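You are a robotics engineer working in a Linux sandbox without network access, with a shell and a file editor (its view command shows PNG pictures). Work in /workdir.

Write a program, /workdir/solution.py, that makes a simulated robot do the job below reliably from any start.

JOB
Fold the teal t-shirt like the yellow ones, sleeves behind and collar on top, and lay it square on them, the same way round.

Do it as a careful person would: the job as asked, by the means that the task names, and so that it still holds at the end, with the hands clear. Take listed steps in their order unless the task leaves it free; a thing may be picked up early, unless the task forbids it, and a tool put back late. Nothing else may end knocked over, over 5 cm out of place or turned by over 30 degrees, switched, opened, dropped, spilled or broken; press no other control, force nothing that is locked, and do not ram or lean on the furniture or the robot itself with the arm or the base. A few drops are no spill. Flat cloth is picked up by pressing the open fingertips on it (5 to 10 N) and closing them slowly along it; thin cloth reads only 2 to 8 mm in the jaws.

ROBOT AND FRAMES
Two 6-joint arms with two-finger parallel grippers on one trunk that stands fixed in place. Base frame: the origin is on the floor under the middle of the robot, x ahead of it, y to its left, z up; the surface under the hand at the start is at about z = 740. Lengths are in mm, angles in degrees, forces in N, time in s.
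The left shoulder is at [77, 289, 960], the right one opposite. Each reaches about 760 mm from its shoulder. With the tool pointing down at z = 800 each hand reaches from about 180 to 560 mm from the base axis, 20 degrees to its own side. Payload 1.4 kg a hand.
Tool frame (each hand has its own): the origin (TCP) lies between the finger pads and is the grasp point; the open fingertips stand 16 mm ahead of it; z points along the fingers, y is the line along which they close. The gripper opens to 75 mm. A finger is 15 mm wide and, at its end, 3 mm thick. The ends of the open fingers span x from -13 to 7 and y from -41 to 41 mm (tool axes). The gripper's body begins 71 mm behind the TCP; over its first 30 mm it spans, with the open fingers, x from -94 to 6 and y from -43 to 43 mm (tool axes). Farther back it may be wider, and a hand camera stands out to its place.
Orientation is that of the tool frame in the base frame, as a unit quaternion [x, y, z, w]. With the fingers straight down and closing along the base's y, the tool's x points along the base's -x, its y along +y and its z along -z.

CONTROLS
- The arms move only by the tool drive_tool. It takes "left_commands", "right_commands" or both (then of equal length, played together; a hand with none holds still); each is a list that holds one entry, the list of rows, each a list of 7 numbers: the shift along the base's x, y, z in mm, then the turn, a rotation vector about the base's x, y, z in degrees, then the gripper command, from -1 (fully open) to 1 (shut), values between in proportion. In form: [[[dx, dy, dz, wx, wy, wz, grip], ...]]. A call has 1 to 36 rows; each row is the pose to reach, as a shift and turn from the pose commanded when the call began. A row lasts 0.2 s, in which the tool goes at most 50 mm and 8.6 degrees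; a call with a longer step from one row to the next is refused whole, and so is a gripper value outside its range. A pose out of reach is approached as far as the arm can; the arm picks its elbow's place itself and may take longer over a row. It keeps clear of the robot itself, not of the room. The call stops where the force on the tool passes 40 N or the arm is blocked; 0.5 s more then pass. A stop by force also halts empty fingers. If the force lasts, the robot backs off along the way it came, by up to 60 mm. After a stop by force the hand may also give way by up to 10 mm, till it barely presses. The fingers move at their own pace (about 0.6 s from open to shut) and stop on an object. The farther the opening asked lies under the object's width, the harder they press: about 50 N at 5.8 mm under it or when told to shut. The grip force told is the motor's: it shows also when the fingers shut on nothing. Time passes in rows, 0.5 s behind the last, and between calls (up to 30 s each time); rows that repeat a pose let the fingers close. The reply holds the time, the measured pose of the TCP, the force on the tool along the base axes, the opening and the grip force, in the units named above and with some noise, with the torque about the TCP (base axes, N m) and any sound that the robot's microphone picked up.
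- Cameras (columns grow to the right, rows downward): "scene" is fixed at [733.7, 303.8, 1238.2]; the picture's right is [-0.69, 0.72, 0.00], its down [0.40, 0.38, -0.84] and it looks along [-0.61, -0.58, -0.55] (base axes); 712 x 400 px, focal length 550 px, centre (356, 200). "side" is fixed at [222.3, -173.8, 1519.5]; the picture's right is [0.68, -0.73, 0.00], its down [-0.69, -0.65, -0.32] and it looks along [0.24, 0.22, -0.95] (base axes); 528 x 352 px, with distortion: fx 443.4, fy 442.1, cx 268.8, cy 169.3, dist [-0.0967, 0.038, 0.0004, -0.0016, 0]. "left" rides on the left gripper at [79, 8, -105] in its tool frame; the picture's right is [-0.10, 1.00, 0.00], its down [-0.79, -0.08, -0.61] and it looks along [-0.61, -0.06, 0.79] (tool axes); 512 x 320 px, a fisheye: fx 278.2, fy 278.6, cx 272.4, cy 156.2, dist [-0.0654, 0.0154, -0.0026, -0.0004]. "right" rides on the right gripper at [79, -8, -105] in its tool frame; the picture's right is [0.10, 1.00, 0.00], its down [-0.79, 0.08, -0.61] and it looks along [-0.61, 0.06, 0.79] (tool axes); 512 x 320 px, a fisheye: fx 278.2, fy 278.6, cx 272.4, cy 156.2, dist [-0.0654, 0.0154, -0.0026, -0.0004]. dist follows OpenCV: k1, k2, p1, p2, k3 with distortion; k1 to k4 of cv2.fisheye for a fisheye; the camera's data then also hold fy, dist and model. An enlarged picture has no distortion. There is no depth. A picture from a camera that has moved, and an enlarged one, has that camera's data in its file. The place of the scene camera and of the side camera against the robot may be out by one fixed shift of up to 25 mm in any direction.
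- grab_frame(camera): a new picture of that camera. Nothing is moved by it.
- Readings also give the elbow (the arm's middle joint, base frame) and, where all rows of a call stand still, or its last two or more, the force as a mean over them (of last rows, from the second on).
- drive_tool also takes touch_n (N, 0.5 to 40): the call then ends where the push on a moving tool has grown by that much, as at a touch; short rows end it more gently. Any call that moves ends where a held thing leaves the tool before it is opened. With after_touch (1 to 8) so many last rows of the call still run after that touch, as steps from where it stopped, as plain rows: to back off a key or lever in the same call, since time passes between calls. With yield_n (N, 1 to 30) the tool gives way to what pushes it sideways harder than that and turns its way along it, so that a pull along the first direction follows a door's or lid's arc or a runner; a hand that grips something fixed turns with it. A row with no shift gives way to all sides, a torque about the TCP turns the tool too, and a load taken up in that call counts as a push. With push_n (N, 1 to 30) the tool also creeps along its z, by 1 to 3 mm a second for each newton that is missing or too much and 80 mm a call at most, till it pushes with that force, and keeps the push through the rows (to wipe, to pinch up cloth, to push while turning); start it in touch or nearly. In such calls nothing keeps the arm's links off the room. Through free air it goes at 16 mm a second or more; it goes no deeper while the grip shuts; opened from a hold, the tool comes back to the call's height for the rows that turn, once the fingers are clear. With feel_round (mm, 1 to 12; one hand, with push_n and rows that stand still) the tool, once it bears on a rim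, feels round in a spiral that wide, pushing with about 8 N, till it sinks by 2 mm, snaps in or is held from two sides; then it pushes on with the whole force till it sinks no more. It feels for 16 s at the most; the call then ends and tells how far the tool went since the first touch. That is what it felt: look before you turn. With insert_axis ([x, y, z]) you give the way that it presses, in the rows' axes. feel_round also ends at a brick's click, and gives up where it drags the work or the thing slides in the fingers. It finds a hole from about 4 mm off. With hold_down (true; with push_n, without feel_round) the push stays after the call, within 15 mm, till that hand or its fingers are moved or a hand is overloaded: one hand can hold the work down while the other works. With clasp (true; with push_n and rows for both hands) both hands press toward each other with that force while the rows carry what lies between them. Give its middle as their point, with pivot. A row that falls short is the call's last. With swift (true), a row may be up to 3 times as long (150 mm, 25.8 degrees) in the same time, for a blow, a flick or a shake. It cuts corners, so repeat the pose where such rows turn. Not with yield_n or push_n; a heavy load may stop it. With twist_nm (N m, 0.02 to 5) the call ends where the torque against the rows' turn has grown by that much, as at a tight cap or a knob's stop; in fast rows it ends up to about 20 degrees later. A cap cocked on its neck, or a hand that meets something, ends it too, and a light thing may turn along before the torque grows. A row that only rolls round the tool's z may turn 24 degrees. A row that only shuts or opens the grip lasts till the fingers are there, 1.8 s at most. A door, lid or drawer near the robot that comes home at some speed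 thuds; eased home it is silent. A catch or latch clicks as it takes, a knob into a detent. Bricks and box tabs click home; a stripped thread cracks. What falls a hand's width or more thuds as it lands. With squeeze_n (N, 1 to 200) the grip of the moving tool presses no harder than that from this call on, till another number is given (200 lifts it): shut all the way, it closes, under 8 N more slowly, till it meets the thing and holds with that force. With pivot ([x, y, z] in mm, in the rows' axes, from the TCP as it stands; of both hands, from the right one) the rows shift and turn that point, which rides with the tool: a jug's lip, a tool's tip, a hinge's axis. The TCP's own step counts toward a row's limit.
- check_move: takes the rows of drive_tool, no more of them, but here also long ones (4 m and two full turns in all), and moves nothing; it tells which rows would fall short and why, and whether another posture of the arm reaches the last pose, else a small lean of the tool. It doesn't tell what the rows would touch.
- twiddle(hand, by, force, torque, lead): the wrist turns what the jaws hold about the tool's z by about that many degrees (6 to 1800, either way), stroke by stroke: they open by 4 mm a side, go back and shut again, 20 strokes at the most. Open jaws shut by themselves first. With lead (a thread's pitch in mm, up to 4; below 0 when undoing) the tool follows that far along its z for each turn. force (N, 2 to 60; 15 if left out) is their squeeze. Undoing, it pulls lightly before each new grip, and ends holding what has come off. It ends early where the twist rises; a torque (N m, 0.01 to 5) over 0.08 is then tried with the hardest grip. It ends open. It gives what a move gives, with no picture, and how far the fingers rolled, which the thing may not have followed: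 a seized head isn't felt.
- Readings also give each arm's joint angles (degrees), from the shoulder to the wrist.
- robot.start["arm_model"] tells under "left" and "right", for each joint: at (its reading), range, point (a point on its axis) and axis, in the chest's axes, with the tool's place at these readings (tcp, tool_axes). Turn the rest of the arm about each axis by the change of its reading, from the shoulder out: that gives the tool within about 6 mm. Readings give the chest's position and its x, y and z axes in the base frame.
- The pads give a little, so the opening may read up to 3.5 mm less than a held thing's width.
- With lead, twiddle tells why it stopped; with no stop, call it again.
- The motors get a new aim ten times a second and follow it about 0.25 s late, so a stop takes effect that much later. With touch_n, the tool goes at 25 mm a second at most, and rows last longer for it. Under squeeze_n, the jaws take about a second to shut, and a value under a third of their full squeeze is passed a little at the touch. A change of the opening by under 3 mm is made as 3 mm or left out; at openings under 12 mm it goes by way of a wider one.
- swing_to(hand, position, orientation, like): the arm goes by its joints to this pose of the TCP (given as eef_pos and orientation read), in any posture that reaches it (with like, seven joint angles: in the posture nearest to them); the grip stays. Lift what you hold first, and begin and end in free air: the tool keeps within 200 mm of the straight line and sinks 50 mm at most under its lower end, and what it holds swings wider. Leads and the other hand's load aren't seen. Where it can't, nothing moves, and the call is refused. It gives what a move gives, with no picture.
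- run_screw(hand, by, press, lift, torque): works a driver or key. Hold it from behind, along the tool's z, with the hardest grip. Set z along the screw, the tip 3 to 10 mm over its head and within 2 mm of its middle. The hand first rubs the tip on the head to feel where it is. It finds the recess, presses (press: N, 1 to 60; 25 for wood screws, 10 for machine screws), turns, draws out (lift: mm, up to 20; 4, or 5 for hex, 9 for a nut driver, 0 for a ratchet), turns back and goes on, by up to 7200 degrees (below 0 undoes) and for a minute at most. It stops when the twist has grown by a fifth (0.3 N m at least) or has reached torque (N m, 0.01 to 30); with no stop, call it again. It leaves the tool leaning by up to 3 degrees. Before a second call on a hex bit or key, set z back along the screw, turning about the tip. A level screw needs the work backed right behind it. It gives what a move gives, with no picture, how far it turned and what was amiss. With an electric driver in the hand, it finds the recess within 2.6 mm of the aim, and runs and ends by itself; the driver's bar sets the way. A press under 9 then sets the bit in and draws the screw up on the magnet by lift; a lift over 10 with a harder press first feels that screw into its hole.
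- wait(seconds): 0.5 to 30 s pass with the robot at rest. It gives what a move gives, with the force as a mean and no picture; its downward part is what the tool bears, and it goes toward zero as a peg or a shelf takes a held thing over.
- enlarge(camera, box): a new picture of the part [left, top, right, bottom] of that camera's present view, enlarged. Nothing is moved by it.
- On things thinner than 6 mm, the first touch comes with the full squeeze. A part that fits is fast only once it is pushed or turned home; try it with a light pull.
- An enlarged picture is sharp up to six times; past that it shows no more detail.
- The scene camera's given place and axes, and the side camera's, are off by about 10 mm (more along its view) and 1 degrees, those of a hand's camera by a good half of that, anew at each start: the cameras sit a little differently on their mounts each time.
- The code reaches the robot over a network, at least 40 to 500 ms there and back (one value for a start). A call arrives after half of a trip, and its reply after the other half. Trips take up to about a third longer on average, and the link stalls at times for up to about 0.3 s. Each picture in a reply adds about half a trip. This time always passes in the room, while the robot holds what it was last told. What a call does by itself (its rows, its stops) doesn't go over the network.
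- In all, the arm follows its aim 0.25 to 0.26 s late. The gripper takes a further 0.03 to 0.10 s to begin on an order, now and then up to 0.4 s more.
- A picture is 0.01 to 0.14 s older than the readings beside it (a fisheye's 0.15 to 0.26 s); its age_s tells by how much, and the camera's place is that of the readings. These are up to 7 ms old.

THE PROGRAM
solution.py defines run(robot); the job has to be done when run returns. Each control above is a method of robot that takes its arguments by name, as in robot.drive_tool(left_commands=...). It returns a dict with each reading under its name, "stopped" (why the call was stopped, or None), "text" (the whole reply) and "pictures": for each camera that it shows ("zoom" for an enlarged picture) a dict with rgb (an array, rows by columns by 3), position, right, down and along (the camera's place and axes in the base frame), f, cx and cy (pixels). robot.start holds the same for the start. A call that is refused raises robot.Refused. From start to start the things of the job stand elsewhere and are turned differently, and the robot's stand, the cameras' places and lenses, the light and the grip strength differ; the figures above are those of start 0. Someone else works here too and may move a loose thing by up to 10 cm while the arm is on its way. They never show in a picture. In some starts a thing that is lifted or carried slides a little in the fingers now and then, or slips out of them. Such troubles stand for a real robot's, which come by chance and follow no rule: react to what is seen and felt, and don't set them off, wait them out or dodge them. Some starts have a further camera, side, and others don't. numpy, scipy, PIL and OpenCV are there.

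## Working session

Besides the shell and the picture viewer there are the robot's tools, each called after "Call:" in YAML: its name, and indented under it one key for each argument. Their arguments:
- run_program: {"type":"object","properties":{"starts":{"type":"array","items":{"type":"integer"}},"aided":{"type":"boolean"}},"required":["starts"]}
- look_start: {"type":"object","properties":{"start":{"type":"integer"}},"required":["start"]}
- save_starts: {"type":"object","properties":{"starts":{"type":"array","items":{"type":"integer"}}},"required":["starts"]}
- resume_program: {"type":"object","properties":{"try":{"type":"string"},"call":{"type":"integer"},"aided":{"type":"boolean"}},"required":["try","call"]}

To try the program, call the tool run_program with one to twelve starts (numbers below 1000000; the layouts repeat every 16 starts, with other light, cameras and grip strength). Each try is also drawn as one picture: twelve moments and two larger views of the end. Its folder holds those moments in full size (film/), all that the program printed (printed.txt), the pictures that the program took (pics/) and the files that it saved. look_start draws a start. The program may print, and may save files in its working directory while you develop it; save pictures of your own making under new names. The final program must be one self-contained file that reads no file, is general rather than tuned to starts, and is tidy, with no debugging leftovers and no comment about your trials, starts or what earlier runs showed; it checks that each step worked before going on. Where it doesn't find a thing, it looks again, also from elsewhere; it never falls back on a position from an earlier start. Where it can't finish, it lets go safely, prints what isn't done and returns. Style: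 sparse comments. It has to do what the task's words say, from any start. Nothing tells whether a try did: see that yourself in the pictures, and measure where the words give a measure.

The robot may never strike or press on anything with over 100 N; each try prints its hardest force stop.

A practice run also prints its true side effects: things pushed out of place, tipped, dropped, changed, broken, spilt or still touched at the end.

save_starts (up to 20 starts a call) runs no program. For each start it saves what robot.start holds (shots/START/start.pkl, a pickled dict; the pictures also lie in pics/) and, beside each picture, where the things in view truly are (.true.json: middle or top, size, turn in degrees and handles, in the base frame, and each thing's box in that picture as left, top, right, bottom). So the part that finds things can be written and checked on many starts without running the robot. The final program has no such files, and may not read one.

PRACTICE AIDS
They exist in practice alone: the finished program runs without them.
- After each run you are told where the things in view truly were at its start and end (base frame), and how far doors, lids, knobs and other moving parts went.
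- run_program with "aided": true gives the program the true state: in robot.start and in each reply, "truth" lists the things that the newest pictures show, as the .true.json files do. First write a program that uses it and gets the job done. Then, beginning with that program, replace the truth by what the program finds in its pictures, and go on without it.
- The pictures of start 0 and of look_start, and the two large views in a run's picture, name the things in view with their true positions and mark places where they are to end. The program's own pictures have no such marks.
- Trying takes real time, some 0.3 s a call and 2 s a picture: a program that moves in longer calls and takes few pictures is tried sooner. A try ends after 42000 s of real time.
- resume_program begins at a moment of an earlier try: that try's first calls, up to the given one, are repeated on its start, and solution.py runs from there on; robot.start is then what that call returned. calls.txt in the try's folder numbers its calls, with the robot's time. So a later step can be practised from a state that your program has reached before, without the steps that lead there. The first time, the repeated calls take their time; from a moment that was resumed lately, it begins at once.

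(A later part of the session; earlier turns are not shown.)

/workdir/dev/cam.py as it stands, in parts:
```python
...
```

View /tmp/m1.png

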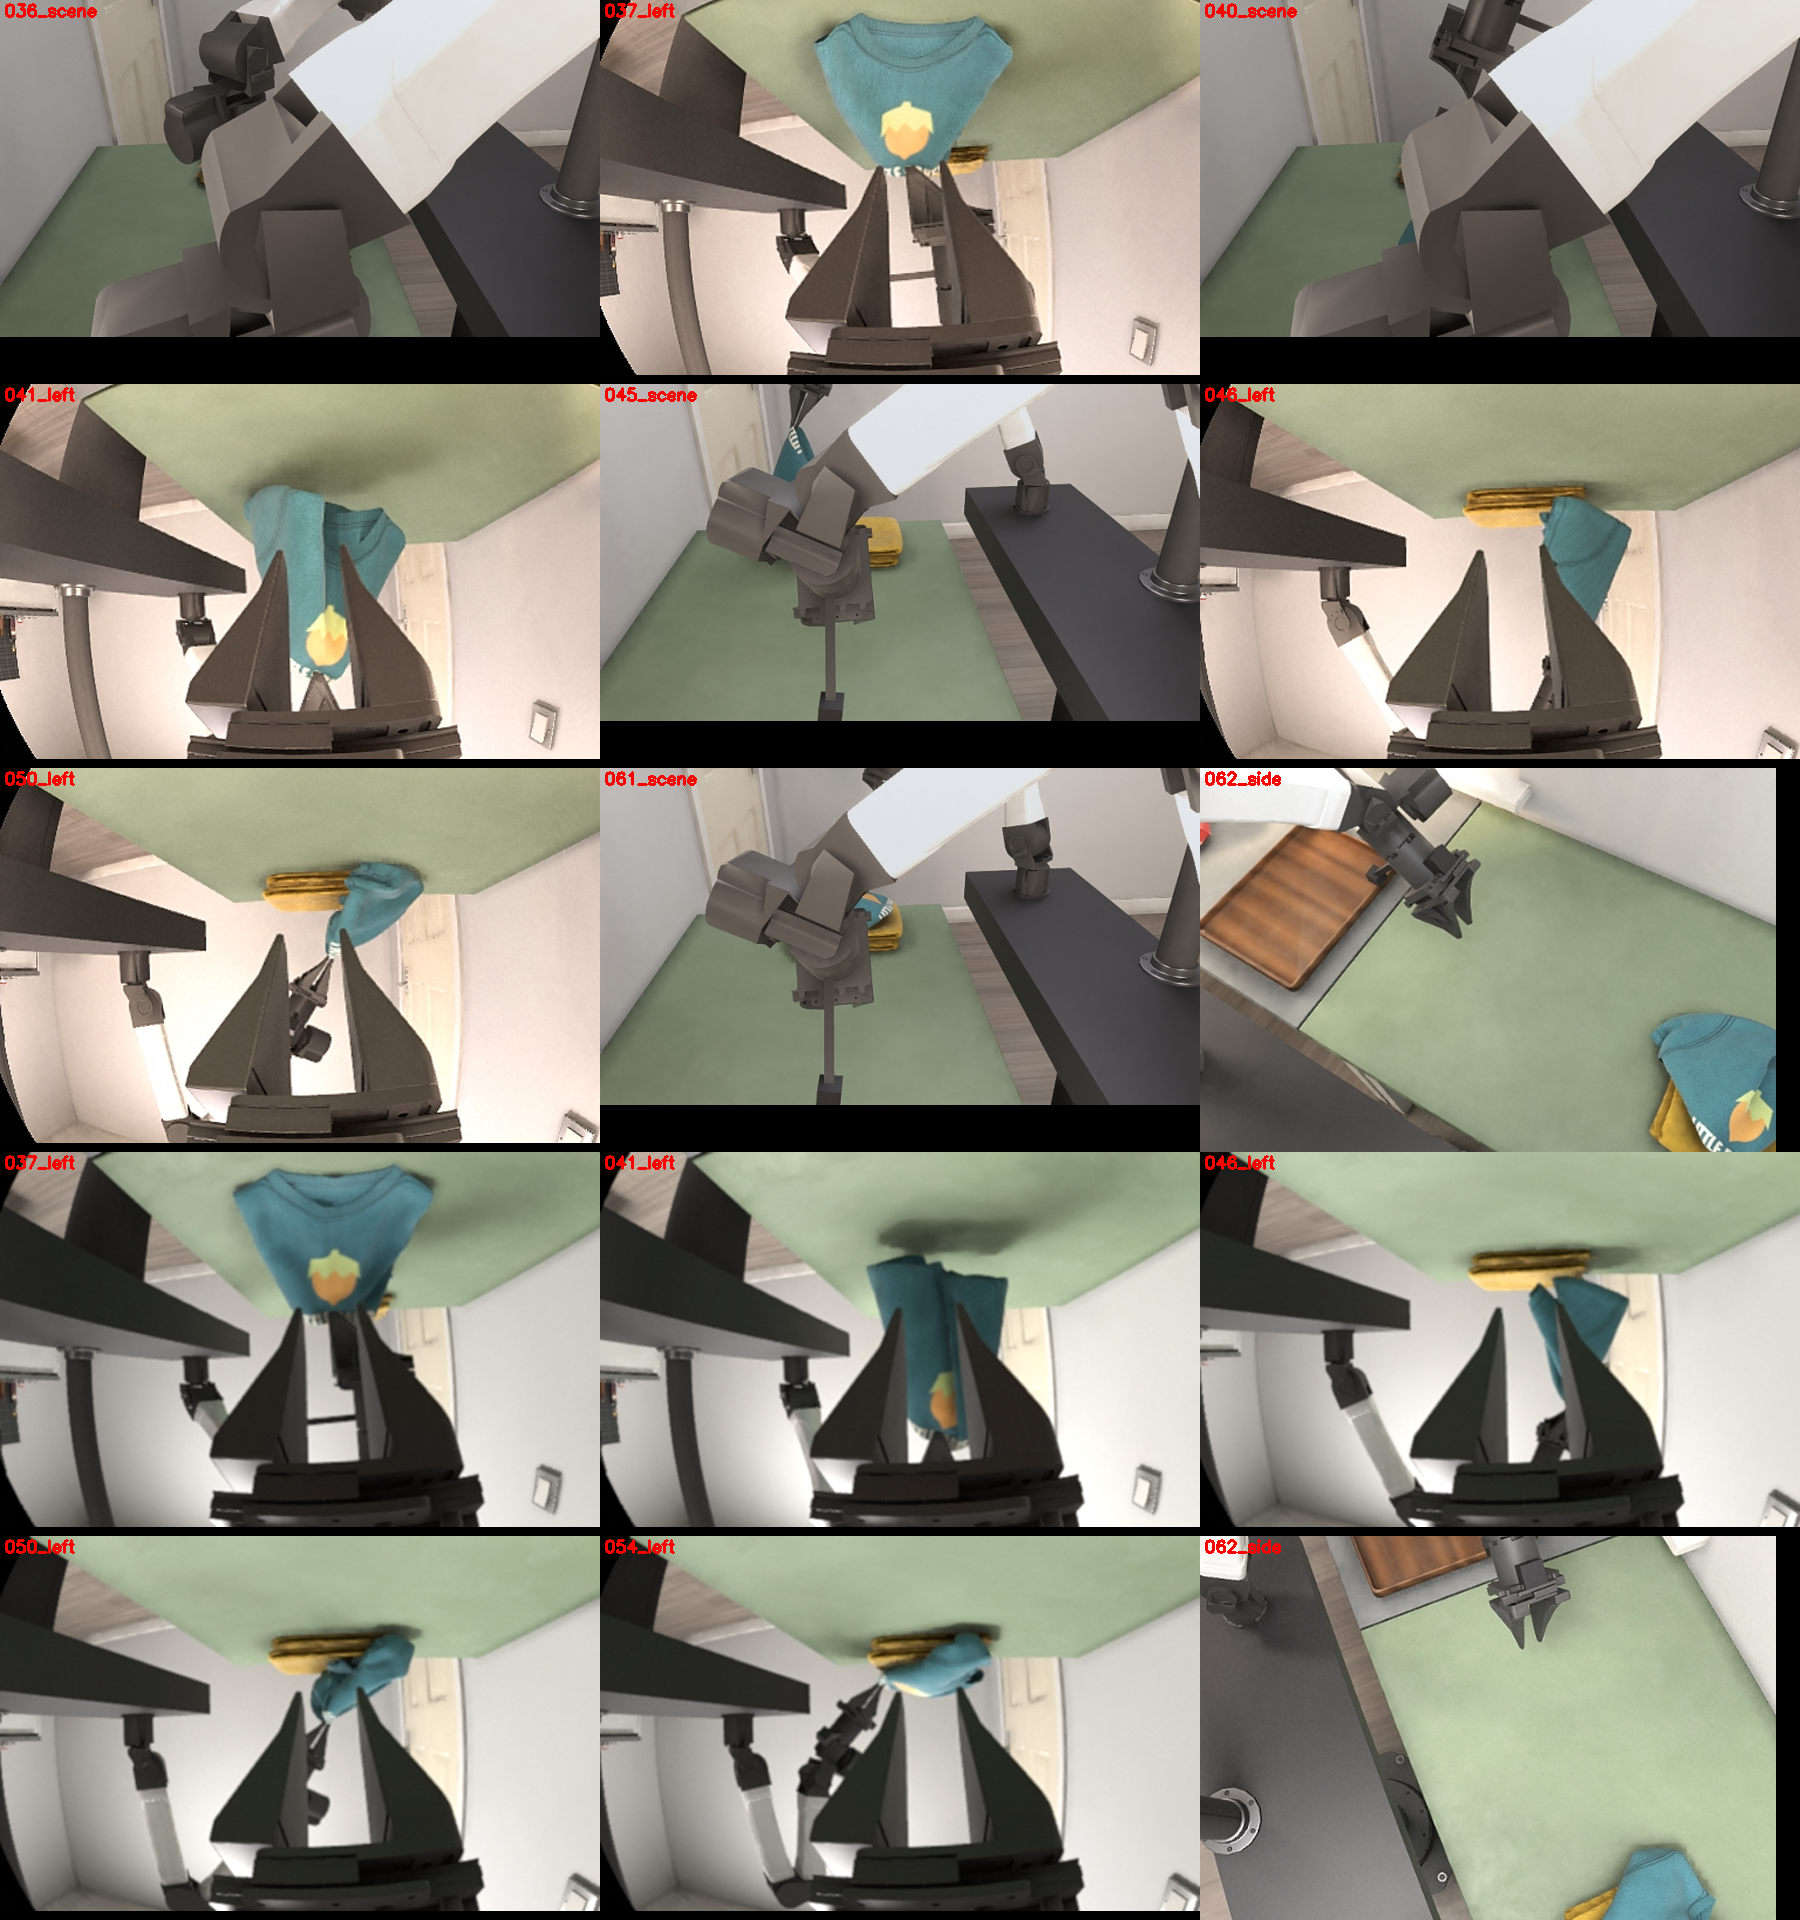

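```bash
cd /workdir/dev; cat dry.py; cat cam.py; cat tops.py; python3 - <<'E'
import json
t=json.load(open('/workdir/shots/1/pics/000_scene.true.json')) if False else None
E
ls /workdir/shots/1 /workdir/shots/1/pics; cat /workdir/shots/1/pics/*scene.true.json | head -c 2500
```

```text
import sys, pickle, json, glob, numpy as np, importlib.util
from scipy.spatial.transform import Rotation as Rot
sys.path.insert(0,'/workdir/dev')
import lib1
def seg(a,b,r):
    n=max(2,int(np.linalg.norm(b-a)/15)); return np.c_[np.linspace(a,b,n),np.full(n,r)]
def body(arm,q):
    p,R,P,A=arm.fk(q); T=lambda *v:p+R@np.array(v,float)
    return {'upper':seg(P[1],P[2],45),'fore':seg(P[2],P[3],38),'wrist':np.vstack([seg(P[3],P[4],38),seg(P[4],P[5],35),seg(P[5],T(-44,0,-90),33)]),
     'grip':np.vstack([seg(T(x,-30,-86),T(x,30,-86),17) for x in(-80,-44,-8)]+[seg(T(-3,0,-70),T(-3,0,0),12)]),'cam':seg(T(-20,0,-125),T(88,0,-115),16)}
class Fake:
    class Refused(Exception): pass
    def __init__(s,i):
        s.start=pickle.load(open(f'/workdir/shots/{i}/start.pkl','rb')); th={}
        for f in sorted(glob.glob(f'/workdir/shots/{i}/pics/*.true.json')):
            for t in json.load(open(f))['things']: th[(t['name'],tuple(t['centre']))]=t
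        s.start['truth']=list(th.values()); s.st=dict(s.start)
        s.arm={h:lib1.Arm(s.start['arm_model'][h],np.array([0,0,960.])) for h in lib1.HS}
        for a in s.arm.values(): a.rng=a.rng+[-3,3]; a.rng[2,0]=5
        s.q={h:s.arm[h].at.copy() for h in lib1.HS}
        s.c={h:(np.array(s.st[h+'_eef_pos']),Rot.from_quat(s.st[h+'_orientation'])) for h in lib1.HS}
    def drive_tool(s,left_commands=None,right_commands=None,**kw):
        cm={h:np.array(c[0]) for h,c in(('left',left_commands),('right',right_commands)) if c}
        n=len(next(iter(cm.values()))); assert n<=36; worst=(1e9,); err=0; low=1e9; plate=1e9
        for c in cm.values():
            d=np.diff(np.vstack([np.zeros(7),c]),axis=0); assert np.linalg.norm(d[:,:3],axis=1).max()<=(150 if kw.get('swift') else 50)
        for i in range(n):
            for h,c in cm.items():
                s.q[h],e=s.arm[h].ik(s.c[h][0]+c[i,:3],Rot.from_rotvec(c[i,3:6],degrees=True)*s.c[h][1],s.q[h]); err=max(err,e)
            B={h:body(s.arm[h],s.q[h]) for h in lib1.HS}
            for a,u in B['left'].items():
                for b,v in B['right'].items():
                    d=(np.linalg.norm(u[:,None,:3]-v[None,:,:3],axis=2)-u[:,None,3]-v[None,:,3]).min(); worst=min(worst,(round(d),a,b,i))
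            for h in B:
                u=np.vstack([B[h]['cam'],B[h]['wrist']]); low=min(low,(u[:,2]-u[:,3]).min()-740)
                plate=min(plate,(np.maximum(u[:,0]-150,u[:,2]-850)-u[:,3]).min())
        for h,c in cm.items():
            p=s.c[h][0]+c[-1,:3]; R=Rot.from_rotvec(c[-1,3:6],degrees=True)*s.c[h][1]
            s.st[h+'_eef_pos']=p.tolist(); s.st[h+'_orientation']=R.as_quat().tolist(); s.st[h+'_gripper_width']=max(4,37.5*(1-c[-1,6]))
            s.c[h]=(p-[0,0,10*('push_n' in kw)],R)
        s.st['t']=round(s.st['t']+0.2*n+0.8,1)
        print(f'DRY t={s.st["t"]} rows={n} ikerr={err:.0f} gap={worst} low={low:.0f} plate={plate:.0f} qL={s.q["left"].round()} qR={s.q["right"].round()}')
        return dict(s.st)
    def grab_frame(s,camera): s.st['t']+=0.4; return dict(s.st)
    def wait(s,seconds): s.st['t']+=seconds; return dict(s.st)
if __name__=='__main__':
    sp=importlib.util.spec_from_file_location('sol','/workdir/solution.py'); m=importlib.util.module_from_spec(sp); sp.loader.exec_module(m)
    m.Bot.log=lambda s,tag:print('     ',tag,end=' ^\n') if 0 else None
    for i in sys.argv[1:]: print('== start',i); m.run(Fake(int(i)))
import numpy as np, cv2, json, pickle
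def load(path):
    p=json.load(open(path[:-4]+'.json')); p={k:(np.array(v) if isinstance(v,list) else v) for k,v in p.items()}
    p['rgb']=cv2.imread(path)[...,::-1].copy(); return p
def project(p,X):
    d=np.asarray(X,float)-p['position']; x=d@p['right']; y=d@p['down']; z=d@p['along']
    k=p.get('dist')
    if p.get('model')=='fisheye':
        r=np.hypot(x,y)+1e-9; t=np.arctan2(r,z); td=t*(1+k[0]*t**2+k[1]*t**4+k[2]*t**6+k[3]*t**8); a=x*td/r; b=y*td/r; ok=t<1.25
    else:
        ok=z>1; z=np.maximum(z,1); a=x/z; b=y/z
        if k is not None:
            r2=a*a+b*b; g=1+k[0]*r2+k[1]*r2**2+k[4]*r2**3; ok&=r2<1
            a,b=a*g+2*k[2]*a*b+k[3]*(r2+2*a*a), b*g+k[2]*(r2+2*b*b)+2*k[3]*a*b
    uv=np.stack([p['cx']+p['f']*a,p['cy']+p.get('fy',p['f'])*b],-1); uv[~ok]=-1e4
    return uv
def top(p,z=742,x0=100,x1=900,y0=-700,y1=500,s=1.0):
    xs=np.arange(x1,x0,-1/s); ys=np.arange(y1,y0,-1/s)
    X=np.stack([*np.meshgrid(xs,ys,indexing='ij'),np.full((len(xs),len(ys)),z)],-1)
    uv=project(p,X).astype(np.float32)-0.5
    return cv2.remap(p['rgb'],uv[...,0],uv[...,1],cv2.INTER_CUBIC)
def grid(im,x0=100,x1=900,y0=-700,y1=500,s=1.0,step=50):
    im=im.copy()
    for x in range(-(-x0//step)*step,x1,step):
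        for y in range(-(-y0//step)*step,y1,step): cv2.circle(im,(int((y1-y)*s),int((x1-x)*s)),1,(255,0,0),-1)
        cv2.putText(im,str(x),(0,int((x1-x)*s)+4),0,0.4,(255,0,0),1)
    for y in range(-(-y0//step)*step,y1,step): cv2.putText(im,str(y),(int((y1-y)*s)-12,12),0,0.4,(255,0,0),1)
    return im
import sys,os; sys.path.insert(0,'/workdir/dev')
from cam import *
out=sys.argv[1]; cols=int(sys.argv[2]); z,x0,x1,y0,y1=map(int,sys.argv[3].split(',')[:5]); s=float(sys.argv[3].split(',')[5]); ims=[]
for f in sys.argv[4:]:
    a=grid(top(load(f),z,x0,x1,y0,y1,s),x0,x1,y0,y1,s); a=np.clip(a*(140/max(60,np.median(a[a>0]))),0,255).astype(np.uint8)
    cv2.putText(a,f.split('/')[-3].split('start')[-1]+' '+os.path.basename(f)[:-4],(40,30),0,0.6,(255,255,0),2); ims.append(a[...,::-1])
while len(ims)%cols: ims.append(ims[0]*0)
cv2.imwrite(out,np.vstack([np.hstack(ims[i:i+cols]) for i in range(0,len(ims),cols)]))
/workdir/shots/1:
pics
start.pkl

/workdir/shots/1/pics:
000_left.json
000_left.png
000_left.true.json
000_right.json
000_right.png
000_right.true.json
000_scene.json
000_scene.png
000_scene.true.json
000_side.json
000_side.png
000_side.true.json
{"time_s": 0.0, "things": [{"name": "teal t-shirt", "centre": [474.0, -15.0, 742.0], "corners": [[243.0, 152.0, 742.0], [243.0, -181.0, 742.0], [589.0, -267.0, 743.0], [589.0, 237.0, 743.0]], "top_z": 748.0, "own_corners": [[243.0, 152.0, 742.0], [243.0, -181.0, 742.0], [589.0, -267.0, 743.0], [589.0, 237.0, 743.0]], "lies_open": 1.0, "neck": [677.0, -15.0, 742.0], "box": [61, 230, 464, 400]}, {"name": "folded yellow t-shirt", "centre": [423.0, -389.0, 771.0], "size": [189.0, 229.0, 21.0], "yaw": -90.0, "tilt": 0, "foot_top_z": [761.0, 782.0], "box": [234, 159, 355, 209]}, {"name": "folded yellow t-shirt", "centre": [433.0, -386.0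, 750.0], "size": [189.0, 229.0, 21.0], "yaw": -93.0, "tilt": 0, "foot_top_z": [738.0, 762.0], "box": [231, 182, 355, 220]}, {"name": "wooden tray", "centre": [403.0, 425.0, 752.0], "size": [245.0, 320.0, 25.0], "yaw": -90.0, "tilt": 0, "foot_top_z": [740.0, 765.0]}]}
```

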